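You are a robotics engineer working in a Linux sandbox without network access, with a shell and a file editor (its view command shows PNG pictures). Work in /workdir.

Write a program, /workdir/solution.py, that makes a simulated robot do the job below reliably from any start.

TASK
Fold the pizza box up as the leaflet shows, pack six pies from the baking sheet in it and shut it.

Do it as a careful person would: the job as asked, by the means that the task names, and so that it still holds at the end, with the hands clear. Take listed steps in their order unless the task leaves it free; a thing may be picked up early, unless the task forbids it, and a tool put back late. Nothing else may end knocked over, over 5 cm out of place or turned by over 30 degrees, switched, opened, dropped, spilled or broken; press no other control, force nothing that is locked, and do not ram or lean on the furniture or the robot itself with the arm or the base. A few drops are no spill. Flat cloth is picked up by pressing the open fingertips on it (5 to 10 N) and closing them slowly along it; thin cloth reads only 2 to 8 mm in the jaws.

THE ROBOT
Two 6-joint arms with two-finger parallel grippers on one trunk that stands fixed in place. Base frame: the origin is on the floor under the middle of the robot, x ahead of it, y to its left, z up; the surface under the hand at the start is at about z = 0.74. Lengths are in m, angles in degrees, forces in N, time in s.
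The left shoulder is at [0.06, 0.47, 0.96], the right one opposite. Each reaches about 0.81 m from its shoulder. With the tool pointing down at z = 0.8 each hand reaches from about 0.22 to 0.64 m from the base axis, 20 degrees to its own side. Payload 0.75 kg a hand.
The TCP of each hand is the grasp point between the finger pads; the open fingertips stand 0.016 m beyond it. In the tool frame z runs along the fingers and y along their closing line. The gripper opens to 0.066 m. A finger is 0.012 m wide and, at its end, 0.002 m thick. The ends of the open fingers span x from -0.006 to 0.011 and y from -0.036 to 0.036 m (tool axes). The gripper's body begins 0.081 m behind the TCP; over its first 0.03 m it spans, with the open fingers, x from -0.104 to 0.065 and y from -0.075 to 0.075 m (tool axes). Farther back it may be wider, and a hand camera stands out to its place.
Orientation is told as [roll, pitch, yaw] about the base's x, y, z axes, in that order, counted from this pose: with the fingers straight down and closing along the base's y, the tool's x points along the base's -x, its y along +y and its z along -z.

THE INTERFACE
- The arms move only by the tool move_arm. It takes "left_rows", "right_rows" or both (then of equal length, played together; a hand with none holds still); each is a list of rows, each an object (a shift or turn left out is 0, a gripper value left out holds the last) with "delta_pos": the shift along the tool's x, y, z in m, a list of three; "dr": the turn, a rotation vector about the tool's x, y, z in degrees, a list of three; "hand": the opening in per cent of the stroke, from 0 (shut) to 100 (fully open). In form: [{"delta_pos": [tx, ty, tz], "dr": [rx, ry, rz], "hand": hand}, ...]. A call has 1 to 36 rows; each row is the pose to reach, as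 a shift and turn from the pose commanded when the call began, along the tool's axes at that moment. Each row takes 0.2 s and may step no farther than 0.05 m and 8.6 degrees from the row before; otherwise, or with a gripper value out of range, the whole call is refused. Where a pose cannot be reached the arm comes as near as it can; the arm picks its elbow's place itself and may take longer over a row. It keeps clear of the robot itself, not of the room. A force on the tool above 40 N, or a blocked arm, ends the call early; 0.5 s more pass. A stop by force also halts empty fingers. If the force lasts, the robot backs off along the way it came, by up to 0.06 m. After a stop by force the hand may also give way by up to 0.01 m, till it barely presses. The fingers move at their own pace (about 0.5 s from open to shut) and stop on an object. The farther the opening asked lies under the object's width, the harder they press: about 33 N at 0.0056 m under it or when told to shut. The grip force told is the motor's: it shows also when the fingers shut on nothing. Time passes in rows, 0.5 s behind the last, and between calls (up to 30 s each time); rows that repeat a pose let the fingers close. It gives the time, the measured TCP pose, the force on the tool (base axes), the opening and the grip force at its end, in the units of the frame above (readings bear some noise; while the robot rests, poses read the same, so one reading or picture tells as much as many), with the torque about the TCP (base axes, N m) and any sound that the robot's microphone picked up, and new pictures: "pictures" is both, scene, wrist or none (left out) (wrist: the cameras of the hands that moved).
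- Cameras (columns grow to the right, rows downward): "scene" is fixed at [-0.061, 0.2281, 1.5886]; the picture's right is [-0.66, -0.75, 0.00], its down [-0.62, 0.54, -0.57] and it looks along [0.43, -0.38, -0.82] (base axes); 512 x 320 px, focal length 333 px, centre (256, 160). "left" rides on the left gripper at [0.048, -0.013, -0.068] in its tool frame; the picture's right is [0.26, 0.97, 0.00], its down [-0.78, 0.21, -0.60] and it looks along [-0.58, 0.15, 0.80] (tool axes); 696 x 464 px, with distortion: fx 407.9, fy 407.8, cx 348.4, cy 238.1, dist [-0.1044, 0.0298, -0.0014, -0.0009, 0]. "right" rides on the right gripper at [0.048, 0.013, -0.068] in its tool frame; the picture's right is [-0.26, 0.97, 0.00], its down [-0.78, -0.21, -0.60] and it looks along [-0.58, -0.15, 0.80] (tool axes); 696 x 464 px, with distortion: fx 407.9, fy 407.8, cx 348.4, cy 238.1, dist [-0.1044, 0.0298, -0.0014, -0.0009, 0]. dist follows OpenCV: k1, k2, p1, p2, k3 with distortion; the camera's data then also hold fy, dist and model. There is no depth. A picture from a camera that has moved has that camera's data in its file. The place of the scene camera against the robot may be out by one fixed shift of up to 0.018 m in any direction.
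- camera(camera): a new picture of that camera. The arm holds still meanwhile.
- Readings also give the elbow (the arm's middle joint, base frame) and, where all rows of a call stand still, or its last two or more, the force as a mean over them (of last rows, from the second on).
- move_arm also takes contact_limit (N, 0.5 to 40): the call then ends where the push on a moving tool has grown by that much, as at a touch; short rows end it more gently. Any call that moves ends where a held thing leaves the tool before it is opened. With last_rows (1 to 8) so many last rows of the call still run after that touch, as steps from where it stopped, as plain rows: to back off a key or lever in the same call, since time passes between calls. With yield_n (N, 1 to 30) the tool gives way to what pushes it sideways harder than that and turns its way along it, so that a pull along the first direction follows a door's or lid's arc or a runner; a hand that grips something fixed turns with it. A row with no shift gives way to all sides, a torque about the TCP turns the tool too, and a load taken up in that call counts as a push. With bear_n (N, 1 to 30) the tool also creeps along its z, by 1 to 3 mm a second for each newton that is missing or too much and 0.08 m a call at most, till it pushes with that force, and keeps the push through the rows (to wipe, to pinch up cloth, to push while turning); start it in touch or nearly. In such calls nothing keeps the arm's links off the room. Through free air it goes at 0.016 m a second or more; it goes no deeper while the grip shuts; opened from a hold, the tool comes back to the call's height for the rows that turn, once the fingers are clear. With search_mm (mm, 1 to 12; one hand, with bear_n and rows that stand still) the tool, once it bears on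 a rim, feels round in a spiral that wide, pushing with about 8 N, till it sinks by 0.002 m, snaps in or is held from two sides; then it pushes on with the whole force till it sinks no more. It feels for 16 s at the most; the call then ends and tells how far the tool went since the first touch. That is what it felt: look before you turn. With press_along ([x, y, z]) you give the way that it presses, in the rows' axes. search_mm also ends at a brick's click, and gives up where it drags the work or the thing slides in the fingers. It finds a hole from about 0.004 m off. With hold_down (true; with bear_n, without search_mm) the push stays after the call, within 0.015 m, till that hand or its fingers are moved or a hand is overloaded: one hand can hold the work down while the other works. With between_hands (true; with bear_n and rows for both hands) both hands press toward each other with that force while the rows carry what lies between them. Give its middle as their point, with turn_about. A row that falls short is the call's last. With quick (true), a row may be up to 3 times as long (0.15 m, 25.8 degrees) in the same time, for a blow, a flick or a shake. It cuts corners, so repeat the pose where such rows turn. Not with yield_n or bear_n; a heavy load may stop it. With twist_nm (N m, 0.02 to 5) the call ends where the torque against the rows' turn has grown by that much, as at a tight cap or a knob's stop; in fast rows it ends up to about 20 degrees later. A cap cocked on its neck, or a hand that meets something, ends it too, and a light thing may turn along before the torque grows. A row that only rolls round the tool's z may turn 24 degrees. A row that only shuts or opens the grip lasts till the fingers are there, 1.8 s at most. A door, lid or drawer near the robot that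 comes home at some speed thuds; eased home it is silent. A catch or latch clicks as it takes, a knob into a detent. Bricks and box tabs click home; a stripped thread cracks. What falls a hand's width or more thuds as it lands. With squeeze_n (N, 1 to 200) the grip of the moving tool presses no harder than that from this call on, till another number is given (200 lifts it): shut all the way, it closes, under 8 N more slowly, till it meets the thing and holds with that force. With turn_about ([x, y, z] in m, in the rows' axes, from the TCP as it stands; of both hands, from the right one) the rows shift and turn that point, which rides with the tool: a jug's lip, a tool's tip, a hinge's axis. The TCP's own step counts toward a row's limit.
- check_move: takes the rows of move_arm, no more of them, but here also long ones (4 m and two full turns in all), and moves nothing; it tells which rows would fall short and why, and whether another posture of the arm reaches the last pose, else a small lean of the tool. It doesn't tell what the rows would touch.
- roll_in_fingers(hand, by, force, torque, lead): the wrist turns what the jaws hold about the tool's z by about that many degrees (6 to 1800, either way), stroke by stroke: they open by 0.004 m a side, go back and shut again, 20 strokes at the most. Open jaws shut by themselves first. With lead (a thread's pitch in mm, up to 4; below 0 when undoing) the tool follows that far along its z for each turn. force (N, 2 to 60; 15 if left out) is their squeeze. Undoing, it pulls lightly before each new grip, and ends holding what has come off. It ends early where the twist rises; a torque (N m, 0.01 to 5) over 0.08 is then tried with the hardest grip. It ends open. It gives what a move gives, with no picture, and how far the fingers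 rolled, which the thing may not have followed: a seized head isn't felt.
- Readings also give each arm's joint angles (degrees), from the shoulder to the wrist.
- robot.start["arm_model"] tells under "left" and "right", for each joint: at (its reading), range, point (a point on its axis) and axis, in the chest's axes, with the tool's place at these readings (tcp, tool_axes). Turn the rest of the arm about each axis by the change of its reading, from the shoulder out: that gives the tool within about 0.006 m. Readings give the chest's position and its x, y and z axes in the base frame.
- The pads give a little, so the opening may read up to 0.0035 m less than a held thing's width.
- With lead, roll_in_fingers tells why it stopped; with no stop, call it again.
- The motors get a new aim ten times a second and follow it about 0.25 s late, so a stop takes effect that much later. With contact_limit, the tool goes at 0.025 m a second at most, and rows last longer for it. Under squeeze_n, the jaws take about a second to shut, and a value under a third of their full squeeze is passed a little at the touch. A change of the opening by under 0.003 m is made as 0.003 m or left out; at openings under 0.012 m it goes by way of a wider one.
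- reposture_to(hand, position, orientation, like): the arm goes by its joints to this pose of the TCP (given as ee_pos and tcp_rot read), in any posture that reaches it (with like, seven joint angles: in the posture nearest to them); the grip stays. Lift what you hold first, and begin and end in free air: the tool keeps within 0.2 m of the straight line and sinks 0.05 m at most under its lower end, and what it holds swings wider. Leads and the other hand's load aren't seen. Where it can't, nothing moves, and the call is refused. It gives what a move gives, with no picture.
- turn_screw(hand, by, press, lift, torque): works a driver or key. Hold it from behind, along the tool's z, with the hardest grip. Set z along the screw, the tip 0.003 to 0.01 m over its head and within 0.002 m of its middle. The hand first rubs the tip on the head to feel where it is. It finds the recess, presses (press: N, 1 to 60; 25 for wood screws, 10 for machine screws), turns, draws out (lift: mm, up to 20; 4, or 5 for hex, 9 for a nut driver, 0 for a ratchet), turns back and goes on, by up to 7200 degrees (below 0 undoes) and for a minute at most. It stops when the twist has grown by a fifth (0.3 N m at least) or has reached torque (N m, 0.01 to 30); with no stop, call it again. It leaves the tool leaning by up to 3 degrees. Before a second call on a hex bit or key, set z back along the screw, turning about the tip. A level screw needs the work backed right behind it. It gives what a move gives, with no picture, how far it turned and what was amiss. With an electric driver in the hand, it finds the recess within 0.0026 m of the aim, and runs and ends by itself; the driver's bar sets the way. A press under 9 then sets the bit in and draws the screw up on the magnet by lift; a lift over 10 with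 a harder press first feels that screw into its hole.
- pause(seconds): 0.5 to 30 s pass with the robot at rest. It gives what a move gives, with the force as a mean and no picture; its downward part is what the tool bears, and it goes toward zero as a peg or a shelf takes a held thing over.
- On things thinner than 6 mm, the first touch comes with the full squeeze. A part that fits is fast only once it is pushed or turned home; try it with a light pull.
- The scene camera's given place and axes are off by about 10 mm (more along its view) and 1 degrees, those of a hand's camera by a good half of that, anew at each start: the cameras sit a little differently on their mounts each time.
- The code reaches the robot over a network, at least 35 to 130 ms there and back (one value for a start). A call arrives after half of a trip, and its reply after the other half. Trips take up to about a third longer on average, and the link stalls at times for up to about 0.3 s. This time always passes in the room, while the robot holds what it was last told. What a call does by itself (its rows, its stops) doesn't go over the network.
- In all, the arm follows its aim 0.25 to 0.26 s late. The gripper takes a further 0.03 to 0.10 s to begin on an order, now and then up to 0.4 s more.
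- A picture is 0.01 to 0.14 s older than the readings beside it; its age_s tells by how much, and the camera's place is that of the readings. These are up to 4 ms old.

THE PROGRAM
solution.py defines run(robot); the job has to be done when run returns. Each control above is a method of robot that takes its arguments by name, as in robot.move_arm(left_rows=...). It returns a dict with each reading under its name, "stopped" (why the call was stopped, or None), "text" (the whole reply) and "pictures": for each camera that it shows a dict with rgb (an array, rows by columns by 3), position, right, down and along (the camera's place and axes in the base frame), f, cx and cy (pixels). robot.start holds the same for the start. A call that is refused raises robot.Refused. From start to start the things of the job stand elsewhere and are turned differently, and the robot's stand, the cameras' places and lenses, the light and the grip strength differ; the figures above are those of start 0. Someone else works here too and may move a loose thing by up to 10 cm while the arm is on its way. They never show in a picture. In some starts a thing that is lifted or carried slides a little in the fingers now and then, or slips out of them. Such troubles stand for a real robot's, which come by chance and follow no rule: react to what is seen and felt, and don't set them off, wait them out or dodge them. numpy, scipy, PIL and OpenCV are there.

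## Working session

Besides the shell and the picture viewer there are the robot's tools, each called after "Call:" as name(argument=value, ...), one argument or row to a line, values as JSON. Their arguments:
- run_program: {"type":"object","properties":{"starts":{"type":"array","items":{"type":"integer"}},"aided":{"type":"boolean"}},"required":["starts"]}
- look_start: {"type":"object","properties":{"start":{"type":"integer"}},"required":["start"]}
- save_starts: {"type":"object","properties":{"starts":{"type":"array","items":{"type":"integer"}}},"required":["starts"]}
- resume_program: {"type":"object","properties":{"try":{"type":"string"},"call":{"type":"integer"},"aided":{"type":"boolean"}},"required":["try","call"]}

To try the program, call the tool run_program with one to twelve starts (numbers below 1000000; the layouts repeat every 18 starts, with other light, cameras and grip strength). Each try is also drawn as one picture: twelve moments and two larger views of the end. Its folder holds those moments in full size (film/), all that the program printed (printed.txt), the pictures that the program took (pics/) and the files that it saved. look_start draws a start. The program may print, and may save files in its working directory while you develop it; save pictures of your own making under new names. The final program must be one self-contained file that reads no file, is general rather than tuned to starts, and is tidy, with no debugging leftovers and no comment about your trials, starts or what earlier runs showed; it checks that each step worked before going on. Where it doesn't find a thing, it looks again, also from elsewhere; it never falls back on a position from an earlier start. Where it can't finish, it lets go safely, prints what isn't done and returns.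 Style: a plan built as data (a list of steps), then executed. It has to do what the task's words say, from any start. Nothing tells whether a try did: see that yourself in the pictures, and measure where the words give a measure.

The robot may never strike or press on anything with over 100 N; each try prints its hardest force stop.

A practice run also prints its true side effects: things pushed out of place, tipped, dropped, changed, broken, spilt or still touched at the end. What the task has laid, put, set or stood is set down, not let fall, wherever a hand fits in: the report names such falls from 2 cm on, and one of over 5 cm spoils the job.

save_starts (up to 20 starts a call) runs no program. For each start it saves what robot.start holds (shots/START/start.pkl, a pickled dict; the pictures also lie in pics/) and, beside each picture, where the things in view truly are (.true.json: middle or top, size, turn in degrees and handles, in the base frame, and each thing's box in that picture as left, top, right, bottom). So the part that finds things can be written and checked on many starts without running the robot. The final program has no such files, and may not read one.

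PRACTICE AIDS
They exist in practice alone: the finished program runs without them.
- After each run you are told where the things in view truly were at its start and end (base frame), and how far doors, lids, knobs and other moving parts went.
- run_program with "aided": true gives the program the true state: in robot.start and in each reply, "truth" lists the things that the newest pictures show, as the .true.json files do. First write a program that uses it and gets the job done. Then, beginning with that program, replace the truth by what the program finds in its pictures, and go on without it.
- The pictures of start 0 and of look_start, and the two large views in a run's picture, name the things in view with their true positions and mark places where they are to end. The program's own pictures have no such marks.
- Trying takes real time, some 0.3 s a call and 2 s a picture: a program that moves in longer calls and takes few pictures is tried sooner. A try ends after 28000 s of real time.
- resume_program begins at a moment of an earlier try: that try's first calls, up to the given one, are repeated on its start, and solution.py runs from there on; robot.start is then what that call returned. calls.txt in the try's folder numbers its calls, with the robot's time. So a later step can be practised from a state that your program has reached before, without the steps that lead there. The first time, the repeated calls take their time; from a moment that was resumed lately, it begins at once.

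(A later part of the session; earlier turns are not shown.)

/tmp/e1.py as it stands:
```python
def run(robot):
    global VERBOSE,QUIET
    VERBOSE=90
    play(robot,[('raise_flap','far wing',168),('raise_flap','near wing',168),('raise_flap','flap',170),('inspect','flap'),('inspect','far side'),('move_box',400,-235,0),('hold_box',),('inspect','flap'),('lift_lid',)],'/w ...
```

```bash
cd /workdir; cat src/a_arm.py src/b_box.py
```

```text
"""Fold a pizza box as its leaflet shows, pack six pies in it and shut it."""
import cv2
import numpy as np
from scipy.ndimage import gaussian_filter1d, map_coordinates, minimum_filter1d
from scipy.optimize import least_squares
from scipy.spatial.transform import Rotation as Rot

# ------------------------------------------------------------------ geometry
# Lengths are in mm, angles in degrees, forces in N; poses are 4 x 4 matrices.

X, Y, Z = np.eye(3)
inv, norm = np.linalg.inv, np.linalg.norm


def rot(axis, degrees):
    t = np.radians(degrees)
    k = np.array([[0, -axis[2], axis[1]], [axis[2], 0, -axis[0]], [-axis[1], axis[0], 0]])
    return np.eye(3) + np.sin(t) * k + (1 - np.cos(t)) * k @ k


def pose(rotation=None, place=(0, 0, 0)):
    T = np.eye(4)
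    T[:3, 3] = place
    if rotation is not None:
        T[:3, :3] = rotation
    return T


def shift(x=0., y=0., z=0.):
    return pose(place=(x, y, z))


def turn(axis, degrees):
    return pose(rot(axis, degrees))


def about(point, axis, degrees):
    return shift(*point) @ turn(axis, degrees) @ shift(*-point)


def ramp(count):
    return np.arange(1, count + 1) / count


def rotvec(rotation):
    return Rot.from_matrix(rotation[:3, :3]).as_rotvec(degrees=True)


def twist(v):
    return pose(Rot.from_rotvec(v[:3], degrees=True).as_matrix(), v[3:])


def carry(T, points):
    return np.asarray(points, float) @ T[:3, :3].T + T[:3, 3]


def between(A, B, t):
    turned = Rot.from_rotvec(t * rotvec(A[:3, :3].T @ B[:3, :3]), degrees=True).as_matrix()
    return pose(A[:3, :3] @ turned, A[:3, 3] + t * (B[:3, 3] - A[:3, 3]))


def apart(A, B):
    return norm(A[:3, 3] - B[:3, 3]), norm(rotvec(A[:3, :3].T @ B[:3, :3]))


def yaw_of(T):
    return np.degrees(np.arctan2(T[1, 0], T[0, 0]))


def wrap(degrees):
    return (degrees + 180) % 360 - 180


def unit(v):
    return v / np.maximum(norm(v, axis=-1, keepdims=True), 1e-9)


class Trouble(Exception):
    """A step did not come out as it should."""


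# ------------------------------------------------------------------ the arms

DOWN = pose(np.diag([-1., 1, -1]))      # fingers down, closing along y, camera looking along +x
TIP = shift(3.5, 0, 16)                 # the point between the fingertips, in the tool frame
STROKE = 66.
STILL = (np.eye(4), None)               # a step that moves neither hand nor fingers
JOINTS = [0, 1, 3, 4, 5, 6]
STIFFNESS = np.array([2.5, 4.6, 3.8, .9, 1.4, .2])      # N m per degree


def hand_at(x, y, z, yaw=0., pitch=0., roll=0.):
    return shift(x, y, z) @ turn(Z, yaw) @ turn(Y, pitch) @ turn(X, roll) @ DOWN


def row(motion, width):
    hand = {} if width is None else {'hand': float(np.clip(100 * width / STROKE, 0, 100))}
    return {'delta_pos': (motion[:3, 3] / 1000).tolist(), 'dr': rotvec(motion).tolist(), **hand}


def drive(courses, **options):
    """Play the courses of one or both arms. False if the robot stopped on the way."""
    count, robot = max(map(len, courses.values())), next(iter(courses)).robot
    for first in range(0, count, 36):
        parts = {arm: (course + course[-1:] * count)[first:min(first + 36, count)] for arm, course in courses.items()}
        reply = robot.move_arm(**{arm.side + '_rows': arm.rows(part) for arm, part in parts.items()}, **options)
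        for arm, part in parts.items():
            arm.read(reply)
            arm.command = part[-1][0]
            if reply['stopped'] or arm.short:
                arm.command, arm.aim = arm.q.copy(), arm.q.copy()
        if reply['stopped'] or arm.short:
            return False
    return True


class Arm:
    """One arm. Poses are those of the point between its fingertips."""

    def __init__(self, robot, side):
        self.robot, self.side = robot, side
        model, chest = robot.start['arm_model'][side], np.array([0, 0, 960.])
        self.axes = unit(np.array(model['axis'], float)[JOINTS])
        self.points = np.array(model['point'])[JOINTS] * 1000 + chest
        self.at = np.array(model['at'])[JOINTS]
        self.range = np.array(model['range'])[JOINTS]
        tool = Rot.from_matrix(np.array(model['tool_axes']).T).as_matrix()
        self.tip = pose(tool, np.array(model['tcp']) * 1000 + chest) @ TIP
        self.offsets = np.zeros(6)      # true joint angles less their readings
        self.read(robot.start)
        shot = robot.start['pictures'][side]
        lens = Rot.from_matrix(np.c_[shot['right'], shot['down'], shot['along']]).as_matrix()
        self.mount = inv(self.pose) @ pose(lens, np.array(shot['position']) * 1000)     # camera on the hand
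        self.white = np.ones(3)         # how this camera sees grey
        self.command, self.aim = self.q.copy(), self.q.copy()
        self.sense, self.bias, self.lead = np.zeros(6), np.zeros(6), np.zeros(6)
        self.band = np.array([.16, .7, .4, .12, .25, .14])      # dead band of each joint
        self.doubt = np.array([np.diag([.09, (.3 * b) ** 2]) for b in self.band])

    def forward(self, q, jacobian=False):
        R, t, points, axes = np.eye(3), np.zeros(3), [], []
        for axis, point, angle in zip(self.axes, self.points, q - self.at):
            points.append(R @ point + t)
            axes.append(R @ axis)
            r = rot(axis, angle)
            t, R = t + R @ (point - r @ point), R @ r
        T = pose(R, t) @ self.tip
        if not jacobian:
            return T
        return T, np.r_[np.cross(axes, T[:3, 3] - np.array(points)).T / 1000, np.array(axes).T]

    def inverse(self, T, q):
        for _ in range(40):
            U, J = self.forward(q, True)
            error = np.r_[(T[:3, 3] - U[:3, 3]) / 1000, np.radians(rotvec(T[:3, :3] @ U[:3, :3].T))]
            if abs(error).max() < 1e-5:
                break
            step = np.degrees(np.linalg.solve(J.T @ J + 1e-5 * np.eye(6), J.T @ error))
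            q = q + step * min(1, 20 / abs(step).max())
        return q

    def posture(self, T):
        """The elbow-up joint angles for a pose, or None where it is out of reach."""
        mirror = 1 if self.side == 'right' else -1
        waist = np.degrees(np.arctan2(*(T[:2, 3] - self.points[0, :2])[::-1]))
        q = self.inverse(T, np.array([mirror * waist, 20, 90, 0, 70, mirror * wrap(waist - yaw_of(T @ DOWN))]))
        read = q - self.offsets
        free = (read > self.range[:, 0] + 3).all() and (read < self.range[:, 1] - 3).all() and q[2] > 24
        return q if free and apart(self.forward(q), T)[0] < .5 else None

    def read(self, reply):
        side = self.side
        tool = Rot.from_euler('xyz', reply[side + '_tcp_rot'], degrees=True).as_matrix() @ DOWN[:3, :3]
        T = pose(tool, np.array(reply[side + '_ee_pos']) * 1000) @ TIP
        self.q = self.inverse(T, np.array(reply[side + '_joint angles'])[JOINTS])
        self.width, self.grip = reply[side + '_gripper_width'] * 1000, reply[side + '_grip_force']
        self.force, self.reply = np.array(reply[side + '_force']), reply
        self.short = 'out of reach' in reply.get('text', '')
        if reply.get('stopped'):
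            self.lead = np.zeros(6)

    @property
    def pose(self):
        return self.forward(self.q + self.offsets)

    @property
    def goal(self):
        return self.forward(self.aim + self.offsets)

    def rows(self, commands):
        """Joint commands, each with an opening, as the rows of a call."""
        back = TIP @ inv(self.forward(self.command))
        return [row(back @ self.forward(q) @ inv(TIP), width) for q, width in commands]

    def course(self, stops, step=25., angle=6.):
        """Commands through stops (pose, opening, force that the fingertips exert) that allow for give and friction."""
        A, before, commands = self.goal, self.command, []
        for T, width, force in stops:
            far, turned = apart(A, T)
            for t in ramp(int(max(far / step, turned / angle)) + 1):
                q = self.inverse(between(A, T, t), self.aim + self.offsets) - self.offsets
                self.sense = np.clip(self.sense + (q - self.aim) / .06, -1, 1)
                self.aim = q
                give = 0 if force is None else self.forward(q, True)[1][:len(force)].T @ force / STIFFNESS
                command = q + self.bias + self.band * self.sense + give
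                far, turned = apart(self.forward(before) @ inv(TIP), self.forward(command) @ inv(TIP))
                commands += [(before + (command - before) * k, width) for k in ramp(int(max(far / 45, turned / 8)) + 1)]
                before = command
            A = T
        return commands

    def follow(self, stops, step=25., angle=6., **options):
        return drive({self: self.course(stops, step, angle)}, **options)

    def travel(self, poses, width=None, **options):
        """Go through poses in free air, and learn the joints' lag from where the arm comes to rest."""
        self.aim, start = self.q.copy(), self.q.copy()
        if not self.follow([(T, width, None) for T in poses], **options):
            return False
        for j in range(6):
            far = min(abs(self.aim[j] - start[j]), 20)
            self.doubt[j] += np.diag([.0009 + .0006 * far, .0002 * far * self.band[j]])
            if abs(self.sense[j]) == 1:
                h = np.array([1, self.sense[j]])
                gain = self.doubt[j] @ h / (h @ self.doubt[j] @ h + (.06 + .005 * far) ** 2)
                change = gain * np.clip(self.aim[j] - self.q[j], -1.5, 1.5)
                self.bias[j] = np.clip(self.bias[j] + change[0], -1.5, 1.5)
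                self.band[j] = np.clip(self.band[j] + change[1], .05, 1.3)
                self.doubt[j] -= np.outer(gain, h @ self.doubt[j])
        return True

    def settle(self, T, width=None, within=2., **options):
        for _ in range(5):
            if not self.travel([T], width, **options):
                return False
            far, turned = apart(self.pose, T)
            if far < within and turned < within * .4:
                break
        return True

    def swing(self, T):
        """Go by the joints to a pose in free air; this also makes the commanded pose known exactly."""
        q = self.posture(T)
        if q is None:
            raise Trouble('a pose is out of reach')
        q = q - self.offsets
        T = self.forward(q) @ inv(TIP)
        angles = Rot.from_matrix((T @ DOWN)[:3, :3]).as_euler('xyz', degrees=True)
        for _ in range(3):
            self.read(self.robot.reposture_to(hand=self.side, position=(T[:3, 3] / 1000).tolist(),
                                              orientation=angles.tolist(), like=np.insert(q, 2, 0).tolist()))
            if not self.reply['stopped']:
                self.command, self.aim, self.sense, self.lead = q, self.q.copy(), np.zeros(6), np.zeros(6)
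                return
        raise Trouble('the arm is blocked')

    def nudge(self, steps, **options):
        """Play steps (motion in the room, opening) from wherever the arm is told to be, also in contact."""
        tool = self.pose @ inv(TIP)
        rows = [row(inv(tool) @ motion @ tool, width) for motion, width in steps]
        self.read(self.robot.move_arm(**{self.side + '_rows': rows}, **options))
        return not self.reply['stopped']

    def leading(self, load, steps, axes):
        """Add to steps what the soft joints need for the fingertips to exert that load without straying."""
        J = self.forward(self.q, True)[1]
        lead = J @ (J[:3].T @ load / STIFFNESS) * np.r_[[1000 * np.radians(1)] * 3, 1, 1, 1]
        change, self.lead, tips = (lead - self.lead) * axes, lead, self.pose[:3, 3]
        parts = np.minimum(np.arange(1, len(steps) + 1) / 3, 1)[:, None] * np.roll(change, 3)
        return [(shift(*tips) @ twist(part) @ shift(*-tips) @ motion, width) for part, (motion, width) in zip(parts, steps)]

    def bear(self, force, steps, side=np.zeros(3), **options):
        """Play steps while the hand keeps pressing down, and sideways with that force."""
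        return self.nudge(self.leading(side - force * Z, steps, [1, 1, 0, 1, 1, 1]), bear_n=force, hold_down=True,
                          press_along=(-self.pose[2, :3]).tolist(), **options)

    def press(self, force, side=np.zeros(3)):
        """Come to bear with that force in stages, as the arm overshoots where it is stiff."""
        for stage in np.linspace(5, force, int(force / 6) + 1):
            self.bear(stage, [STILL] * 4, side * stage / force)

    def pivot(self, force, sign, axis, degrees, width=None):
        """Keep one fingertip pressed on its spot while the hand turns about it and the jaws go to a width."""
        goal = rot(axis, degrees) @ self.pose[:3, :3]
        for _ in range(3):
            degrees = rotvec(goal @ self.pose[:3, :3].T) @ axis
            tip, way, change = self.finger(sign), -sign * self.pose[:3, 1], 0 if width is None else width - self.width
            share = .5 + .2 * abs(way[2]) * -np.sign(change)     # a leaning hand must not lift the fingertip
            steps = [(about(tip, axis, degrees * t) @ shift(*way * change * share * t), width and self.width + change * t)
                     for t in ramp(int(max(abs(degrees) / 3.5, abs(change) / 3.2)) + 1)]
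            if self.bear(force, steps + steps[-1:], squeeze_n=200):
                return
            self.bear(.6 * force, [STILL] * 3)

    def ease(self, steps):
        """Stop pressing in the course of these steps."""
        self.nudge(self.leading(np.zeros(3), steps, 1), squeeze_n=200)

    def rise(self, height, width=None, **options):
        count = int(height / 22) + 1
        self.nudge([(shift(z=height * (i + 1) / count), width) for i in range(count)], **options)

    def finger(self, sign):
        """Where the tip of one finger is."""
        return carry(self.pose, [0, sign * self.width / 2, 0])

    def shoot(self, width=STROKE):
        self.nudge([(shift(), width)], pictures='wrist', squeeze_n=200)
        return self.reply['pictures'][self.side]


# ------------------------------------------------------------------ the box
# Box frame: on the table under the middle of the base, x to the far side, y to the front.

def mirrored(half):
    return half + [(-x, y) for x, y in half[::-1]]


def box_panels():
    """name: (parent, way outward, distance of the crease, outline in the flat blank)"""
    panels = {
        'base': (None, Y, 0, mirrored([(101.6, 106.6), (101.6, -106.6)])),
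        'front': ('base', Y, 106.6, mirrored([(102, 157.7), (102, 106.6)])),
        'top': ('front', Y, 157.7, mirrored([(98, 164.6), (98, 157.7)])),
        'lip': ('top', Y, 164.6, mirrored([(95, 212), (98, 164.6)])),
        'back': ('base', -Y, 106.6, mirrored([(102, -106.6), (102, -157.3)])),
        'lid': ('back', -Y, 157.3, mirrored([(97, -157.3), (97, -360.2)])),
        'flap': ('lid', -Y, 360.2, mirrored([(92, -360.2), (81, -402.5)]))}
    side = [(101.6, 103.3), (152.5, 103.3), (152.5, -103.3), (101.6, -103.3)]
    ear = [(104.5, 161), (141.5, 161), (150.8, 141), (150.8, 103.3), (104.5, 103.3)]
    wing = [(97, -164), (115, -174), (129, -190), (140.5, -211), (140.5, -337.5), (97, -352.5)]
    for name, s in (('far', 1), ('near', -1)):
        panels[name + ' side'] = ('base', s * X, 101.6, np.array(side) * [s, 1])
        panels[name + ' front ear'] = (name + ' side', Y, 103.3, np.array(ear) * [s, 1])
        panels[name + ' back ear'] = (name + ' side', -Y, 103.3, np.array(ear) * [s, -1])
        panels[name + ' wing'] = ('lid', s * X, 97, np.array(wing) * [s, 1])
    return panels


class Panel:
    """A stiff piece of the card, with points along its cut edges and along its crease."""

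    def __init__(self, parent, out, at, outline):
        self.parent, self.out, self.at, self.axis = parent, out, at, np.cross(out, Z)
        corners = np.c_[outline, np.zeros(len(outline))]
        self.corners, self.length = corners, (corners @ out).max() - at
        ends = np.roll(corners, -1, 0)
        self.normals = unit(np.cross(ends - corners, Z))
        self.normals *= np.sign(((corners - corners.mean(0)) * self.normals).sum(1))[:, None]
        crease = (corners @ self.axis)[abs(corners @ out - at) < .1] if parent else [0]
        self.middle = out * at + self.axis * np.mean(crease)
        spots = np.arange(min(crease) + 8, max(crease) - 7, 11)[:, None] * self.axis + out * at
        self.marks = spots + 1.5 * Z if self.length > 10 else []
        rim = [(a + (b - a) * t, n) for a, b, n in zip(corners, ends, self.normals)
               for t in np.linspace(0, 1, int(norm(b - a) / 7) + 1)[1:-1]]
        self.rim, self.outward = np.array(rim).transpose(1, 0, 2)

    def holds(self, points, margin=0.):
        return ((points @ self.normals.T - (self.corners * self.normals).sum(1)) < margin).all(-1)


PANELS = {name: Panel(*data) for name, data in box_panels().items()}
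PANELS['base'].marks = np.array([(s * x, 99.8, .5) for s in (1, -1) for x in range(43, 70, 6)])     # the slots
RIM, BACKED, MARK, FOLD = range(4)      # a cut edge against the room, one against card, a dark line, an inner corner
PLACE = ['x', 'y', 'z', 'roll', 'pitch', 'yaw']
for _name, _panel in PANELS.items():
    _joined = np.any([other.holds(_panel.rim + .5 * _panel.outward) for other in PANELS.values()], 0)
    _panel.rim, _panel.outward = _panel.rim[~_joined], _panel.outward[~_joined]


def flat_box(x, y, yaw, z=740.):
    return dict(dict.fromkeys(PLACE + list(PANELS)[1:], 0.), x=x, y=y, z=z, yaw=yaw)


def box_pose(box):
    return pose(rot(Z, box['yaw']) @ rot(Y, box['pitch']) @ rot(X, box['roll']), (box['x'], box['y'], box['z']))


def frames(box):
    """For each panel the map from the flat blank (z from the card's middle) to the room."""
    result = {'base': box_pose(box) @ shift(z=1.5)}
    for name, panel in PANELS.items():
        if panel.parent:
            R, point = rot(panel.axis, box[name]), panel.out * panel.at
            result[name] = result[panel.parent] @ pose(R, point - R @ point)
    return result


# ------------------------------------------------------------------ seeing

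def sample(image, pixels, order=1, outside=0.):
    return map_coordinates(image, [pixels[..., 1], pixels[..., 0]], order=order, cval=outside)


def finger_corners(width, height):
    """Corners of the two fingers, so far above their tips, in the hand's frame."""
    xs, ys = (-5 - .338 * height, 4.9 + .208 * height), (.09 * height, 1.9 + .426 * height)
    return np.array([[(x, s * (width / 2 + y), -height) for x in xs for y in ys] for s in (1, -1)])


def clipped(polygon, near=25.):
    """What lies in front of the camera of a polygon in its frame."""
    if polygon[:, 2].min() > near:
        return polygon
    result = []
    for a, b in zip(polygon, np.roll(polygon, -1, 0)):
        if a[2] > near:
            result.append(a)
        if (a[2] > near) != (b[2] > near):
            result.append(a + (b - a) * (near - a[2]) / (b[2] - a[2]))
    return np.array(result)


class View:
    """A hand camera's picture without distortion, sorted into card, pie, background and hidden."""

    def __init__(self, arm, shot):
        self.arm, self.q, self.width = arm, arm.q.copy(), arm.width
        self.K = np.array([[shot['f'], 0, shot['cx']], [0, shot.get('fy', shot['f']), shot['cy']], [0, 0, 1.]])
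        rgb = cv2.undistort(shot['rgb'], self.K, np.array(shot.get('dist', np.zeros(5)), float))
        self.rgb = rgb.astype(np.float32)
        self.grey = self.rgb.mean(2)
        soft = cv2.GaussianBlur(self.rgb, (0, 0), 1.)
        bright = soft.max(2)
        grain = cv2.blur(abs(self.grey - cv2.GaussianBlur(self.grey, (0, 0), 3)), (15, 15))
        table = ((grain > .03 * (cv2.blur(self.grey, (15, 15)) + 30)) & (bright > 60)
                 & (soft[..., 0] - soft[..., 2] < .2 * (soft[..., 0] + soft[..., 2] + 20)))
        if table.mean() > .08:
            arm.white = np.median(soft[table], 0) / np.median(soft[table], 0).mean()
        R, G, B = np.moveaxis(soft / arm.white, 2, 0).astype(np.float32)
        self.brown = np.minimum(G - B, .75 * (R - B))
        tint = self.brown / (G + B + 20)
        self.pie = cv2.morphologyEx(((tint > .36) & (R > G)).astype(np.uint8), cv2.MORPH_OPEN, np.ones((5, 5)))
        self.card = (tint > .085) & (R > G) & (bright > 35)
        level = np.median(bright[self.card]) if self.card.sum() > 100 else 150
        dark = ((bright < .42 * level) & (tint < .085)).astype(np.uint8)
        hidden = cv2.morphologyEx(dark, cv2.MORPH_OPEN, np.ones((15, 15))) | self.pie
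        for finger in np.concatenate([finger_corners(self.width, h) for h in (0, 55)], 1):
            outline = cv2.convexHull(self.pixels(carry(inv(arm.mount), finger)).astype(np.int32))
            cv2.fillConvexPoly(hidden, outline, 1)
        self.hidden = cv2.dilate(hidden, np.ones((9, 9)))
        votes = np.where(self.hidden, 0, np.where(self.card, 1., -1.)).astype(np.float32)
        self.votes = cv2.resize(votes, None, fx=.25, fy=.25, interpolation=cv2.INTER_AREA)
        self.locate()

    def locate(self):
        self.pose = self.arm.forward(self.q + self.arm.offsets) @ self.arm.mount
        self.back = inv(self.pose)

    def pixels(self, points):
        return (points / np.maximum(points[..., 2:], 1)) @ self.K[:2].T

    def project(self, points):
        return self.pixels(carry(self.back, points))

    def onto(self, pixels, height):
        """Where the rays through pixels meet the level plane at that height."""
        rays = np.c_[pixels, np.ones(len(pixels))] @ (self.pose[:3, :3] @ inv(self.K)).T
        return self.pose[:3, 3] + rays * (height - self.pose[2, 3]) / np.minimum(rays[:, 2:], -1e-3)

    def overlap(self, box):
        """How well the box's silhouette covers the card in the picture: 1 at best."""
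        mask = np.zeros(self.votes.shape, np.uint8)
        for name, F in frames(box).items():
            polygon = clipped(carry(self.back @ F, PANELS[name].corners))
            if len(polygon):
                cv2.fillConvexPoly(mask, np.round(self.pixels(polygon) * 4 - 6).astype(np.int32), 1, shift=4)
        return self.votes[mask > 0].sum() / (self.votes.clip(0).sum() + 1)

    def edges(self, box):
        """The box's lines in view: their panels, points in the blank, pixels, normals and kinds."""
        F, eye, parts = frames(box), self.pose[:3, 3], []
        for name, panel in PANELS.items():
            spot = carry(inv(F[name]), eye)
            face = np.sign(spot[2]) * np.where(((spot - panel.rim) * panel.outward).sum(1, keepdims=True) > 0, -1.5, 1.5)
            parts.append((name, panel.rim + face * Z, panel.outward, panel.outward * 3 + 2 * face * Z, RIM))
            if spot[2] > 0 and len(panel.marks):
                across = np.tile(panel.out, (len(panel.marks), 1))
                if name == 'base' or abs(box[name]) < 20 and name != 'lip':
                    parts.append((name, panel.marks, across, across, MARK))
                elif 20 <= box[name] < 110 and spot[2] > 50 and carry(inv(F[panel.parent]), eye)[2] > 50:
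                    parts.append((name, panel.marks + (across + .7 * Z) * box[name] / 65, across, across, FOLD))
        names, kinds = (np.concatenate([[part[k]] * len(part[1]) for part in parts]) for k in (0, 4))
        flat = np.vstack([part[1] for part in parts])
        points = np.vstack([carry(F[part[0]], part[1]) for part in parts])
        ways = np.vstack([np.cross(part[2], Z) @ F[part[0]][:3, :3].T for part in parts])
        across = unit(np.cross(ways, points - eye))
        across *= np.sign((np.vstack([part[3] @ F[part[0]][:3, :3].T for part in parts]) * across).sum(1))[:, None]
        seen = carry(self.back, points)[:, 2] > 40
        for name, panel in PANELS.items():
            start, end = carry(inv(F[name]), eye), carry(inv(F[name]), points + 2.5 * across)
            t = start[2] / np.where(start[2] == end[:, 2], 1e-9, start[2] - end[:, 2])
            hit = (t > 0) & panel.holds(start + (end - start) * t[:, None], 1.) & (names != name)
            seen &= ~(hit & (t < 1))
            kinds[hit & (kinds == RIM)] = BACKED
        pixels = self.project(points)
        normals = unit(self.project(points + ways) - pixels)[:, ::-1] * [1, -1]
        normals *= np.sign(((self.project(points + across) - pixels) * normals).sum(1, keepdims=True))
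        seen &= sample(self.hidden, pixels, 0, 1) == 0
        return names[seen], flat[seen], pixels[seen], normals[seen], kinds[seen]

    def matches(self, box, reach):
        """Pair the box's lines with lines in the picture within so many pixels of them."""
        names, flat, pixels, normals, kinds = self.edges(box)
        steps = np.arange(-reach - 4, reach + 4.1, .5)
        spots = (pixels[:, None, None] + steps[:, None, None] * normals[:, None, None]
                 + np.arange(-3, 4, 2)[:, None] * (normals[:, ::-1] * [1, -1])[:, None, None])
        free = sample(self.hidden, spots[:, :, 1], 0, 1) == 0
        brown, grey = sample(self.brown, spots).mean(2), np.log(sample(self.grey, spots).mean(2) + 10)
        fall = -gaussian_filter1d(brown, 2.5, axis=1, order=1) / (brown.max(1, keepdims=True, initial=0) + 8)
        ridge = gaussian_filter1d(grey, 4, axis=1, order=2)
        step = abs(gaussian_filter1d(grey, 3, axis=1, order=1))
        signal = np.select([kinds[:, None] == kind for kind in (RIM, MARK, FOLD)], [fall / .03, ridge / .0012, step / .012])
        signal = np.where(minimum_filter1d(free, 13, axis=1), signal, 0)
        rows, best = np.arange(len(pixels)), signal[:, 7:-7].argmax(1) + 7
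        before, peak, after = (signal[rows, best + k] for k in (-1, 0, 1))
        sought = (kinds != BACKED) & free[:, len(steps) // 2 - 8:len(steps) // 2 + 9].all(1)
        found = sought & (peak > 1) & (peak >= before) & (peak >= after) & (np.minimum(before, after) > 0)
        off = steps[best] + .25 * (before - after) / np.minimum(before + after - 2 * peak, -1e-9)
        return names[found], flat[found], (pixels + off[:, None] * normals)[found], normals[found], sought.sum()


def climb(views, box, spread, fine=.06):
    """Shift and bend the box, within about spread, till its silhouette covers the card best."""
    def score(b):
        return sum(view.overlap(b) for view in views) - 2e-4 * sum(((b[k] - box[k]) / s) ** 2 for k, s in spread.items())
    best, top, step = box, score(box), 1.
    while step > fine:
        before = top
        for key, size in spread.items():
            for sign in (1, -1):
                trial = dict(best, **{key: best[key] + sign * step * size})
                value = score(trial)
                if value > top:
                    best, top = trial, value
                    break
        step *= 1 if top > before + 1e-4 else .5
    return best


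def fit(views, box, prior, spread, reaches=(12, 6, 3, 3)):
    """Lay the box's edges on those in the pictures. Gives the box, the share that fits and the covariance."""
    keys, sizes = list(spread), np.array(list(spread.values()))
    middle = np.array([prior[k] for k in keys])
    for reach in reaches:
        pairs = [view.matches(box, reach) for view in views]

        def misses(values):
            F, result = frames(dict(box, **dict(zip(keys, values)))), []
            for view, (names, flat, pixels, normals, _) in zip(views, pairs):
                points = flat.copy()
                for name in set(names):
                    points[names == name] = carry(F[name], flat[names == name])
                result.append(((view.project(points) - pixels) * normals).sum(1))
            return np.concatenate(result)

        def residuals(values):
            scale = max(reach / 4, .8)
            far = misses(values) / scale
            return np.r_[np.sign(far) * np.sqrt(np.log1p(far ** 2)) * .7, (values - middle) / sizes]

        result = least_squares(residuals, [box[k] for k in keys], x_scale=sizes, max_nfev=12)
        box = dict(box, **dict(zip(keys, result.x)))
    share = (abs(misses(result.x)) < 1.8).sum() / (sum(pair[4] for pair in pairs) + 5)
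    return box, share, inv(result.jac.T @ result.jac)


def search(view, box, xs, ys, yaws):
    """The places on a grid where the box covers the card best."""
    trials = [dict(box, x=x, y=y, yaw=yaw) for x in xs for y in ys for yaw in yaws]
    return sorted(trials, key=view.overlap)[:-4:-1]
```

```bash
cd /workdir; cat src/d_job.py src/z_dev.py exp/e1.py
```

```text
# ------------------------------------------------------------------ the job

ON_TABLE = dict(z=1.5, roll=.3, pitch=.3)
CREASES = {     # where a flap is pinched along its crease, and the way the camera looks meanwhile
    'far side': (60, Y), 'near side': (70, Y), 'lip': (0, X), 'top': (0, X), 'front': (0, X), 'flap': (0, X), 'far wing': (0, -Y), 'near wing': (0, -Y)}

ROLL = [    # the inner fingertip out from the front crease and its height, the opening, the push, and how far the box slides
    (6, 70, 60, 1, 2), (-32, 56, 60, 2, 32), (-32, 52, 60, 6, 32), (-32, 42, 56, 10, 30), (-37, 27, 46, 6, 28),
    (-32, 17, 35, 3, 28), (-25, 11, 27, 2, 28)]


SWEEPS = {      # the resting fingertip's place; the jaws' bearing and opening going in and coming back; the ear's angle after it
    'in': ((88.5, 86), [(47, 66), (30, 52), (0, 34), (-43, 20), (-43, 8)], [(-43, 50)], 72),
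    'square': ((45, 66), [(26, 66), (14, 48), (14, 36), (30, 22), (46, 20)], [(30, 24), (16, 46)], 90)}

LIFT = [    # angles of the back wall, the lid and its flap, and how long they are held
    (30, 0, 85, 0), (60, 0, 75, 0), (90, 6, 58, 10), (50, 20, 70, 0), (30, 68, 58, 8), (26, 24, 95, 0), (22, 20, 114, 1)]


def astride(C, sign, inset, height, lean, width=STROKE):
    """The hand with one fingertip so far short of C's origin, and the other one out along C's x."""
    return C @ shift(-inset, 0, height) @ turn(Y, -lean) @ shift(width / 2) @ turn(Z, 90 * sign) @ DOWN


class Job:
    def __init__(self, robot):
        self.robot, self.left, self.right = robot, Arm(robot, 'left'), Arm(robot, 'right')
        self.box = self.table = None
        self.slips = dict.fromkeys(CREASES, 0)

    # -------------------------------------------------------------- looking

    def survey(self):
        """Find the blank, and with it how the arms and their cameras truly stand."""
        self.left.swing(PARK['left'])
        for _ in range(3):
            series = []
            for arm in (self.right, self.left):
                series.append([])
                for place in SURVEY[arm.side]:
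                    arm.swing(hand_at(*place))
                    series[-1].append(View(arm, arm.shoot()))
                arm.swing(PARK[arm.side])
            self.box = calibrate(series)
            if self.box:
                self.table = self.box['z']
                return
        raise Trouble('the blank was not found')

    def locate(self, views, hinges):
        """Fit the box to the pictures, starting from what is known. Gives the share of its lines that fit, and the box."""
        known = dict(self.box, z=self.table, roll=0, pitch=0)
        hinges = {**{name: 8 for name in list(PANELS)[1:] if abs(known[name]) > 8}, **hinges}
        spread, results = dict(x=10, y=10, yaw=3, **hinges), []
        rough = climb(views, known, spread)
        for start in [rough] + [climb(views, dict(rough, x=rough['x'] + x, y=rough['y'] + y), dict(spread, x=1, y=1))
                                for x, y in ((0, 8), (0, -8), (8, 0), (-8, 0))]:
            box, share, _ = fit(views, start, start, dict(spread, **ON_TABLE))
            results.append((share + 2 * np.mean([view.overlap(box) for view in views]), share, box))
        _, share, box = max(results, key=lambda result: result[0])
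        return share, dict(box, **{name: max(box[name], 0.) for name in hinges if 'ear' not in name})

    def look(self, arm, T, hinges={}):
        """Bring the box's place and its angles up to date with a picture from T."""
        arm.swing(T)
        view = View(arm, arm.shoot())
        share, self.box = self.locate([view], hinges)
        report(self, view, self.box, share, hinges)     # DEV

    def level(self):
        return box_pose(dict(self.box, z=self.table, roll=0, pitch=0))

    def overview(self, end, hinges={}):
        """Look along the box toward its front (end 1) or its back (-1)."""
        self.look(self.right, self.level() @ hand_at(0, -20 * end, 165, 90 * end), hinges)

    def crease(self, name, along=0.):
        """A frame on the table under a crease of a panel lying flat: x points out over the flap."""
        panel = PANELS[name]
        F = frames(dict(self.box, z=self.table, roll=0, pitch=0))[panel.parent]
        out = F[:3, :3] @ panel.out
        return shift(*carry(F, panel.middle + along * panel.axis - 1.5 * Z)) @ turn(Z, np.degrees(np.arctan2(out[1], out[0])))

    def edge(self, name):
        """How far out and how high the end of a flap stands from its crease."""
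        if name == 'front':
            return self.profile(name, 'top', 1.5) + [1.5, -1.5]
        end = 'lip' if name == 'top' else name
        return self.profile(name, end, PANELS[end].length, 0) - [0, 1.5]

    def profile(self, crease, name, along, face=-1.5, **angles):
        """How far out from a crease and how high a point of a panel is, so far along its outer face."""
        panel, F = PANELS[name], frames(dict(self.box, z=self.table, roll=0, pitch=0, **angles))[name]
        return carry(inv(self.crease(crease)) @ F, panel.middle + panel.out * along + face * Z)[[0, 2]]

    # -------------------------------------------------------------- folding with one hand

    def over(self, name, height, lean=0., inset=7., width=STROKE):
        """The right hand open above a flap, one fingertip inside the crease; and which finger that is."""
        along, way = CREASES[name]
        C = self.crease(name, along)
        sign = np.sign(C[:3, 1] @ box_pose(self.box)[:3, :3] @ way)
        return astride(C, sign, inset, height, lean, width), sign

    def inspect(self, name, spread=4):
        self.look(self.right, self.over(name, 125)[0], {name: spread})

    def bent(self, name, angle, held=False):
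        """Note that a crease has been bent that far: it keeps about six tenths of it."""
        self.box[name] = max(self.box[name], .6 * angle - 9 * (not held))

    def pry(self, name):
        """Hold the card down inside the crease, pinch the flap's end lightly, and roll the hand over the fingertip."""
        arm, C, sign = self.right, self.crease(name), self.over(name, 0)[1]
        (out, high), axis, inward, start = self.edge(name), C[:3, 1], -C[:3, 0], self.box[name]
        lean, roll = -1.7 if high < 6 else 0, min(52, 86 - start)
        squeeze, give = {'top': (5.5, 8), 'front': (15, 0)}.get(name, (13, -6))     # a hard pinch breaks the top's other crease
        squeeze += min(self.slips[name], 2)
        clear = max(out + 4, self.profile(name, 'lip', 47)[0] - 3 if name == 'front' else 0)
        inset = min(12, STROKE - clear)
        width, shut = inset + clear, inset + out - 18
        arm.travel([self.over(name, height, lean, inset - aside, width)[0]
                    for height, aside in ((110, 5), (60, 5), (22, 2))], width)
        arm.settle(self.over(name, 6, lean, inset, width)[0], width, step=8, within=1.5)
        arm.press(23, 3 * inward)
        arm.bear(23, [(shift(*(clear - out) / 2 * min(t, 1) * inward), shut) for t in 2 * ramp(8)], 3 * inward, squeeze_n=5.5)
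        show(self, name, 'close')     # DEV
        if high < 6:        # down to the table, where the outer fingertip has the whole edge to hold
            dip = np.degrees(((arm.finger(-sign) - arm.finger(sign))[2] + 3.3) / arm.width)
            arm.bear(23, [(about(arm.finger(sign), axis, max(dip, 0)), None)] * 3, 3 * inward, squeeze_n=4)
        marks = [mark for mark in (0, 3, 6, 9, 12, 15, 19, 24, 30, 37, 44) if mark < roll - 3] + [roll]
        for before, after in zip(marks, marks[1:]):
            steps = [(about(arm.finger(sign), axis, (before - after) * t), None) for t in ramp(2 + (after > 24))]
            limit = squeeze + 1.5 - 11.5 * np.sin(np.radians(before)) if before else 8.5     # leaning adds to the pinch
            if not arm.bear(23, steps, 4 * inward, squeeze_n=max(min(squeeze, limit), 5.5)):
                break
            if VERBOSE > 100: show(self, name, 'r')     # DEV
            if arm.width < shut + 2 and start < 12:
                self.slips[name] += 1
                break
            self.bent(name, start + after - give)
        else:
            arm.read(self.robot.pause(seconds=10))
            self.bent(name, start + roll - give, True)
        show(self, name, 'roll')     # DEV
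        self.let_go(C, sign)
        show(self, name, 'free')     # DEV

    def let_go(self, C, sign):
        """Open the jaws and right the hand while the flap springs back, then leave inward and upward."""
        arm = self.right
        lean = np.degrees(np.arcsin(arm.pose[:3, 2] @ C[:3, 0]))
        arm.bear(10, [(shift(*-2 * sign * arm.pose[:3, 1]), arm.width + 3.5)] * 4, squeeze_n=200)
        arm.pivot(10, sign, C[:3, 1], max(lean - 12, 0), min(arm.width + 26, STROKE))
        arm.ease([(shift(*(10 * Z - 3 * C[:3, 0]) * t), None) for t in ramp(3)])
        arm.rise(100)

    def overbend(self, name, goal):
        """Hold the card down well inside the crease, and push the flap over with the other finger. True at the goal."""
        arm, C, sign = self.right, self.crease(name), self.over(name, 0)[1]
        out, lean = self.edge(name)[0], 42
        inset = min(STROKE - out - 5, norm(self.edge(name)) * (1.06 if goal > 165 else .86))
        width = min(inset + out + 8, STROKE)
        angle = min(goal, 221 - np.degrees(np.arccos(inset / norm(self.edge(name)) / 2 ** .5)))     # till its end nears that finger
        arm.travel([self.over(name, height, 0, inset, width)[0] for height in (100, 60, 22)], width)
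        arm.settle(self.over(name, 6, 2, inset, width)[0], width, step=8)
        arm.press(17)
        show(self, name, 'press')     # DEV
        arm.pivot(17, sign, -C[:3, 1], 10, inset + 6)
        arm.pivot(17, sign, -C[:3, 1], lean - 12)
        show(self, name, 'lean')     # DEV
        for _ in range(4):
            out, _, high = carry(inv(C), arm.finger(-sign)) - 1.5 * Z
            slant = np.radians(180 - angle - 9 * (name == 'top'))
            gap = (out * np.sin(slant) + high * np.cos(slant) - 1.5) / np.sin(slant + np.radians(lean))
            if gap < 1.5 or arm.width < 9:
                break
            arm.pivot(17, sign, Z, 0, max(arm.width - np.clip(gap, 3.2, 13), 6))
            show(self, name, 'over')     # DEV
        arm.read(self.robot.pause(seconds=12))
        self.bent(name, angle, True)
        arm.pivot(17, sign, Z, 0, inset + 12)
        arm.pivot(17, sign, C[:3, 1], lean - 8)
        show(self, name, 'back')     # DEV
        arm.ease([(shift(z=8 * t), None) for t in ramp(3)])
        arm.rise(90)
        return angle > goal - 6

    def raise_flap(self, name, angle):
        """Bend a flap up from flat and on to that angle, from which it springs back."""
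        for _ in range(7):
            self.inspect(name)
            if angle < 100 and self.box[name] > .6 * angle - 4:
                return
            if angle < 100 or self.box[name] < 41:
                self.pry(name)
            elif self.overbend(name, angle):
                return
        raise Trouble(f'the {name} does not stay up')

    def gripping(self, name, point, lift=0., way=Y):
        """The right hand coming down on a standing panel, its fingertips at a point of it."""
        F = frames(self.box)[name]
        across = F[:3, 2]
        down = unit(across * across[2] - Z)
        T = pose(np.c_[np.cross(across, down), across, down], carry(F, point) - lift * down)
        return T if T[:3, 0] @ way < 0 else T @ turn(Z, 180)

    def square(self, name):
        """Set a side upright between the fingers."""
        arm, spot = self.right, np.array([120 * np.sign(PANELS[name].middle[0]), 40, 0])
        out, self.box[name] = self.crease(name)[:3, 0], 94
        arm.swing(shift(*8 * out) @ self.gripping(name, spot, 90))
        arm.travel([shift(*8 * out) @ self.gripping(name, spot, lift) for lift in (70, 0)], 40)
        arm.travel([self.gripping(name, spot)] * 4, 0, squeeze_n=200)
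        show(self, name, 'square')     # DEV
        arm.nudge([(shift(), 24)] * 3)
        arm.rise(70)
        self.box[name] = 88
        show(self, name, 'free')     # DEV

    def move_box(self, x, y, yaw):
        """Take the box by its far side and set it square at that place."""
        arm = self.right
        for _ in range(3):
            if np.hypot(self.box['x'] - x, self.box['y'] - y) < 10 and abs(self.box['yaw'] - yaw) < 3:
                return
            spot = (128, -40, 0)
            arm.travel([self.gripping('far side', spot, 60), self.gripping('far side', spot)], 44)
            arm.nudge([(shift(), 0)] * 4, squeeze_n=200)
            goal = dict(self.box, x=x, y=y, yaw=yaw)
            motion = box_pose(goal) @ inv(box_pose(self.box))
            arm.travel([motion @ arm.pose], step=15, angle=3)
            self.box = goal
            arm.nudge([(shift(), 30)] * 3)
            arm.rise(70)
            self.inspect('far side')
        raise Trouble('the box does not move to its place')

    def fold_ear(self, name, sweep):
        """Hold the base down with one fingertip, and sweep the ear in with the other finger."""
        arm, (x, y), path, back, due = self.right, *SWEEPS[sweep]
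        sx, sy = np.sign(PANELS[name].middle[:2])
        self.overview(sy)
        for _ in range(3):
            C = self.level() @ shift(x * sx - 1.5, y * sy) @ turn(Z, 90 * sy - path[0][0] * sx * sy)
            arm.travel([astride(C, -sy, 0, height, 4) for height in (110, 55, 22)], STROKE)
            arm.settle(astride(C, -sy, 0, 6, 4), STROKE, step=8)
            arm.press(19)
            show(self, name, 'press')     # DEV
            for (before, _), (after, width) in zip(path + back, path[1:] + back):
                arm.pivot(19, -sy, sx * sy * Z, before - after, width)
                show(self, name, 'turn')     # DEV
                if (after, width) == path[-1]:
                    arm.read(self.robot.pause(seconds=10))
            inward = self.level()[:3, :3] @ [-sx * max(x - 68, 0), -3 * sy, 0]     # clear of the side, which would cling
            arm.ease([(shift(z=12 * t), None) for t in ramp(3)] + [(shift(*12 * Z + inward * t), None) for t in ramp(3)])
            arm.rise(100)
            self.box[name] = due
            self.overview(sy, {name: 8})
            if self.box[name] > due - 15:
                return
        raise Trouble(f'the {name} does not stay in')

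    def roll_over(self):
        """Draw the wall upright by its inner wall, press that over the ears, and pinch both till the tabs click."""
        arm, C, sign = self.right, self.crease('front'), self.over('front', 0)[1]

        def stop(out, high, width, force, slide):
            return astride(C, sign, slide - out, high, 0, width), width, -force * Z

        out, high = self.profile('front', 'lip', 30)
        before = np.array([out + 4, high + 8, 60, 0, 0])
        arm.travel([stop(*before + [8, 40, 0, 0, 0])[0]], 60)
        arm.settle(stop(*before)[0])
        for after in np.array(ROLL):
            arm.follow([stop(*before + (after - before) * t) for t in ramp(8)], step=5, squeeze_n=200)
            show(self, 'front', 'roll')     # DEV
            before = after
        arm.nudge([(shift(), 0)] * 5)
        show(self, 'front', 'shut')     # DEV

    # -------------------------------------------------------------- the lid

    def hold_box(self):
        """The left hand takes the near side, so that the box stays down."""
        arm, B = self.left, self.level()
        for tilt in range(46, 60, 3):
            T = B @ hand_at(-101.6, 52, 39, -90, -tilt)
            q = arm.posture(T)
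            if q is not None and q[2] > 36:
                break
        arm.swing(shift(z=70) @ T @ shift(z=-40))
        arm.travel([shift(z=20) @ T @ shift(z=-40)], 40)
        arm.settle(T, 40, step=12)
        arm.travel([T] * 4, 0, squeeze_n=200)
        arm.press(17)
        print('   hold', tilt, carry(inv(B), arm.pose[:3, 3]), arm.width, arm.force)     # DEV

    def free_box(self):
        arm = self.left
        arm.bear(3, [STILL] * 5)
        back = -arm.pose[:3, 2]
        arm.ease([(shift(), 30)] * 3 + [(shift(*(back * 60 + Z * 40) * t), None) for t in ramp(4)])
        arm.rise(60)
        arm.swing(PARK['left'])

    def lift_lid(self):
        """Lift the lid by its flap, and bend first the back wall's crease and then the lid's."""
        arm = self.right
        self.box['flap'] = 92
        spot = (45, -372, 0)
        above, T = (self.gripping('flap', spot, lift, X) for lift in (80, 0))
        arm.swing(above)
        arm.travel([above], 44)
        arm.settle(T, 44)
        arm.travel([T] * 6, 0, squeeze_n=14)
        held, before = inv(frames(self.box)['flap']) @ shift(*-2 * self.level()[:3, 1]) @ T, np.array([0, 0, 92.])
        for *angles, wait in LIFT:
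            arm.travel([frames(dict(self.box, **dict(zip(('back', 'lid', 'flap'), before + (angles - before) * t))))['flap'] @ held
                        for t in ramp(10)], step=12, angle=3)
            if wait:
                arm.read(self.robot.pause(seconds=wait))
            before = np.array(angles)
            lidshow(self, angles)     # DEV
        arm.travel([arm.goal] * 3, 24, squeeze_n=200)
        arm.travel([shift(z=50) @ arm.goal @ shift(z=-75)], step=10)
        arm.rise(60)
        self.box.update(back=19, lid=25, flap=100)
        lidshow(self, 'free')     # DEV

    def push_lid(self, angles, start=False):
        """Swing the lid with the shut fingers, which keep to a spot on its outside."""
        arm, poses = self.right, []
        for back, lid, along in angles:
            F = frames(dict(self.box, back=back, lid=lid))['lid']
            lean = np.clip(100 - back - lid, 0, 50)
            hand = turn(Z, self.box['yaw']) @ turn(X, lean) @ DOWN
            under = np.sin(np.radians(max(113 - back - lid - lean, 0))) * (203 - along)
            poses.append(shift(*carry(F, [0, -157.3 - along, -3 - under])) @ hand)
        if start:
            arm.nudge([(shift(), 0)] * 3)
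            arm.swing(poses[0] @ shift(z=-90))
        arm.travel(poses, 0, step=10)
        lidshow(self, angles[-1])     # DEV

    def on_lid(self, back, lid, inset, wing):
        """The hand with one fingertip on the lid and the other on the far wing, bent so far; and the opening."""
        F, lean = frames(dict(self.box, back=back, lid=lid))['lid'], np.clip(125 - back - lid, 0, 50)
        under = np.sin(np.radians(max(105 - back - lid - lean, 0))) * 38
        inner = carry(F, [97 - inset, -322, -5 - under])
        outer = carry(F, np.array([97, -322, 0]) + rot(-Y, wing) @ [30, 0, -5]) if wing else inner + 64 * F[:3, 0]
        down = self.level()[:3, :3] @ rot(X, lean) @ rot(Y, 22 if wing else 0) @ -Z
        outer = outer - F[:3, 1] * ((outer - inner) @ down) / (F[:3, 1] @ down)
        across = unit(outer - inner)
        return pose(np.c_[np.cross(across, down), across, down], (inner + outer) / 2), norm(outer - inner)

    def swing_lid(self, stops, start=False):
        arm = self.right
        if start:
            T, width = self.on_lid(*stops[0])
            arm.swing(T @ shift(z=-90))
        arm.follow([(*self.on_lid(*stop), None) for stop in stops], step=10, angle=4, squeeze_n=200)
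        lidshow(self, stops[-1])     # DEV

    def on_wing(self, back, lid, wing):
        """The left hand with the edge of its fingers across the near wing's rim, bent so far."""
        F = frames(dict(self.box, back=back, lid=lid))['lid']
        out, deep = 43.5 * np.cos(np.radians(wing)), 43.5 * np.sin(np.radians(wing)) - 16
        hand = self.level()[:3, :3] @ rot(X, .35 * (back + lid) - 90) @ rot(Y, -19) @ rot(Z, 180) @ DOWN[:3, :3]
        return pose(hand, carry(F, [-103 - out * (1 if wing < 85 else .63) + 2, -308, deep]))

    def tuck(self, stops):
        """Both hands go with the lid and its wings."""
        dense = [before + (np.array(after) - before) * t for before, after in zip(stops, stops[1:]) for t in ramp(8)]
        drive({self.right: self.right.course([(*self.on_lid(back, lid, 33, wing), None) for back, lid, wing in dense]),
               self.left: self.left.course([(self.on_wing(*angles), 0, None) for angles in dense])}, squeeze_n=200)
        lidshow(self, stops[-1])     # DEV
        lidshow(self, 'left', self.left)     # DEV


# ---- development only
import pickle, time
np.set_printoptions(suppress=True,linewidth=200,precision=1)
NAMES={'left side':'far side','right side':'near side','left front ear':'far front ear','right front ear':'near front ear','left back ear':'far back ear','right back ear':'near back ear','front wall':'front','wall top':'top','inner wall':'lip','back wall':'back','lid':'lid','lid flap':'flap','left lid wing':'far wing','right lid wing':'near wing'}
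def truth(r):
    o={}
    for t in r.get('truth',[]):
        if t['name']=='pizza box': o.update(x=t['centre'][0]*1000,y=t['centre'][1]*1000,z=t['centre'][2]*1000-1.5,yaw=t['yaw']%360-180,tilt=t['tilt'])
        elif 'now' in t: o[NAMES[t['name'][10:]]]=t['now']
    return o
SHOTS=[]
_shoot=Arm.shoot
def _logged(s,*a):
    shot=_shoot(s,*a)
    pickle.dump(dict(reply=s.reply,side=s.side,offsets=s.offsets,mount=s.mount,white=s.white,box=dict(JOB[0].box) if JOB and JOB[0].box else None),open('shot%03d.pkl'%len(SHOTS),'wb'));SHOTS.append(0)
    return shot
Arm.shoot=_logged
JOB=[];VERBOSE=0;QUIET=0;WATCH=[]
def report(job,view,box,share,hinges):
    t=truth(view.arm.reply)
    d=np.array([box[k]-t[k] for k in('x','y','z','yaw')]) if 'x' in t else ''
    if not QUIET or share<.5: print(f" look{len(SHOTS)-1} sh{share:.2f} ov{view.overlap(box):.2f} at {box['x']:.0f},{box['y']:.0f},{box['yaw']:.0f} err{d}",*[f"{k}={box[k]:.0f}/{t.get(k)}" for k in hinges])
def show(job,name,tag,A=None):
    A=A or job.right;t=truth(A.reply);b=dict(job.box,**{k:t[k] for k in('x','y','yaw') if k in t})
    keep=job.box;job.box=b;C=job.crease(name);job.box=keep
    T=inv(C)@A.pose;a,o=sorted((carry(inv(C),A.finger(s)) for s in(1,-1)),key=lambda p:p[0])
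    print(f"   {tag} in {a[0]:.0f},{a[2]:.1f} out {o[0]:.0f},{o[2]:.1f} l{np.degrees(np.arctan2(T[0,2],-T[2,2])):.0f} F{A.force[0]:.0f},{A.force[1]:.0f},{A.force[2]:.0f} w{A.width:.0f} g{A.grip:.0f} d{b['x']-keep['x']:.0f},{b['y']-keep['y']:.0f},{t.get('yaw',0)-keep['yaw']:.0f} {'t%.0f '%t['tilt'] if t.get('tilt') else ''}a{t.get(name)}",*[f"{k}={t.get(k)}" for k in WATCH],(A.reply['stopped'] or '')[30:60])
class Counted:
    def __init__(s,robot,n): s.robot,s.n,s.start,s.Refused=robot,n,robot.start,robot.Refused
    def __getattr__(s,k):
        def f(**a):
            s.n+=1;r=getattr(s.robot,k)(**a)
            known=('t:','left_','right_','chest','stops so far','left joints allow','right joints allow')
            notes=[l for l in r['text'].split('\n') if l and not l.startswith(known)]
            with open('log.pkl','ab') as o: pickle.dump(dict(n=s.n,call=k,args=a,notes=notes,reply={k:v for k,v in r.items() if k not in('pictures',)},cmd={A.side:A.command for A in (JOB[0].left,JOB[0].right)} if JOB else None),o)
            if notes and VERBOSE and notes!=['taken']: print('   #',s.n,' | '.join(notes)[:VERBOSE])
            return r
        return f
def play(robot,plan,state=None):
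    d=pickle.load(open(state,'rb')) if state else {'n':0}
    if state:
        robot.start.setdefault('arm_model',d['start']['arm_model']);robot.start['pictures']=d['start']['pictures']
    R=Counted(robot,d['n']);job=Job(R);JOB.append(job)
    if state:
        job.__dict__.update(d['job'])
        for A in (job.left,job.right): A.__dict__.update(d[A.side])
    for step,*args in plan:
        print('==',step if isinstance(step,str) else step.__name__,*args,'@',R.n)
        f=getattr(job,step) if isinstance(step,str) else lambda *a:step(job,*a)
        try: f(*args)
        except Trouble as e: print('TROUBLE',e);break
        pickle.dump(dict(n=R.n,start=d.get('start',robot.start),job={k:v for k,v in job.__dict__.items() if k not in('robot','left','right')},
            **{A.side:{k:v for k,v in A.__dict__.items() if k!='robot'} for A in(job.left,job.right)}),open(f'state{R.n}.pkl','wb'))
    print('== end @',R.n)
def watch(job,*a): WATCH[:]=a

def known(job,*names):
    """take the box from the truth"""
    job.right.shoot(job.right.width);t=truth(job.right.reply)
    job.box.update({k:t[k] for k in ('yaw',)+names if k in t},x=t['x']+1.5,y=t['y']+3)
    print('   known',{k:round(v) for k,v in t.items()})
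def lidshow(job,tag,A=None):
    A=A or job.right;t=truth(job.robot.camera(camera='scene'));t.update(truth(A.reply))
    print('  ',tag,'tip',carry(inv(job.level()),A.pose[:3,3]).round(),'F',A.force.round(),f'w{A.width:.0f}',*[f'{k}={t[k]:.0f}' for k in('x','y','yaw','tilt','back','lid','flap','far wing','near wing') if k in t],(A.reply['stopped'] or '')[30:60])
def final(job):
    A=job.right
    for f in (4,8):
        A.bear(f,[STILL]*6);lidshow(job,f)
    A.ease([(shift(z=10*t),None) for t in ramp(5)]);lidshow(job,'eased')
    A.rise(100);lidshow(job,'up');job.robot.pause(seconds=20);A.shoot();lidshow(job,'later')
def pre(job):
    job.right.swing(hand_at(400,-560,1050,-60))
def come(job):
    A=job.left;T=job.on_wing(64,44,20)
    A.swing(shift(*-25*job.level()[:3,0])@T@shift(z=-70));A.nudge([(shift(),0)]*3);A.swing(shift(*-25*job.level()[:3,0])@T@shift(z=-60));A.settle(T,0,step=12);lidshow(job,'left',A)
def go(job):
    A=job.left;A.travel([shift(*-20*job.level()[:3,0])@A.goal@shift(z=-60)]);A.swing(PARK['left']);lidshow(job,'gone')
def run(robot):
    global VERBOSE,QUIET
    VERBOSE=60
    S=lambda *a:('swing_lid',list(a));T=lambda *a:('tuck',list(a))
    play(robot,[('free_box',),('inspect','far side'),('move_box',395,-215,-10),(pre,),('swing_lid',[(15,15,33,0),(25,22,33,0),(40,28,33,0)],True),S((55,35,33,0),(64,44,33,0)),S((64,44,33,20),(64,44,33,40)),(come,),
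    T((64,44,40),(64,44,70)),T((64,44,70),(64,44,100)),T((64,44,100),(78,48,100)),T((78,48,100),(87,58,100)),T((87,58,100),(87,58,55)),(go,),
    S((87,60,33,0)),S((88,75,33,0)),S((88,82,33,0)),S((90,88,33,0)),(final,)],'/workdir/runs/063_start0/state699.pkl')
```

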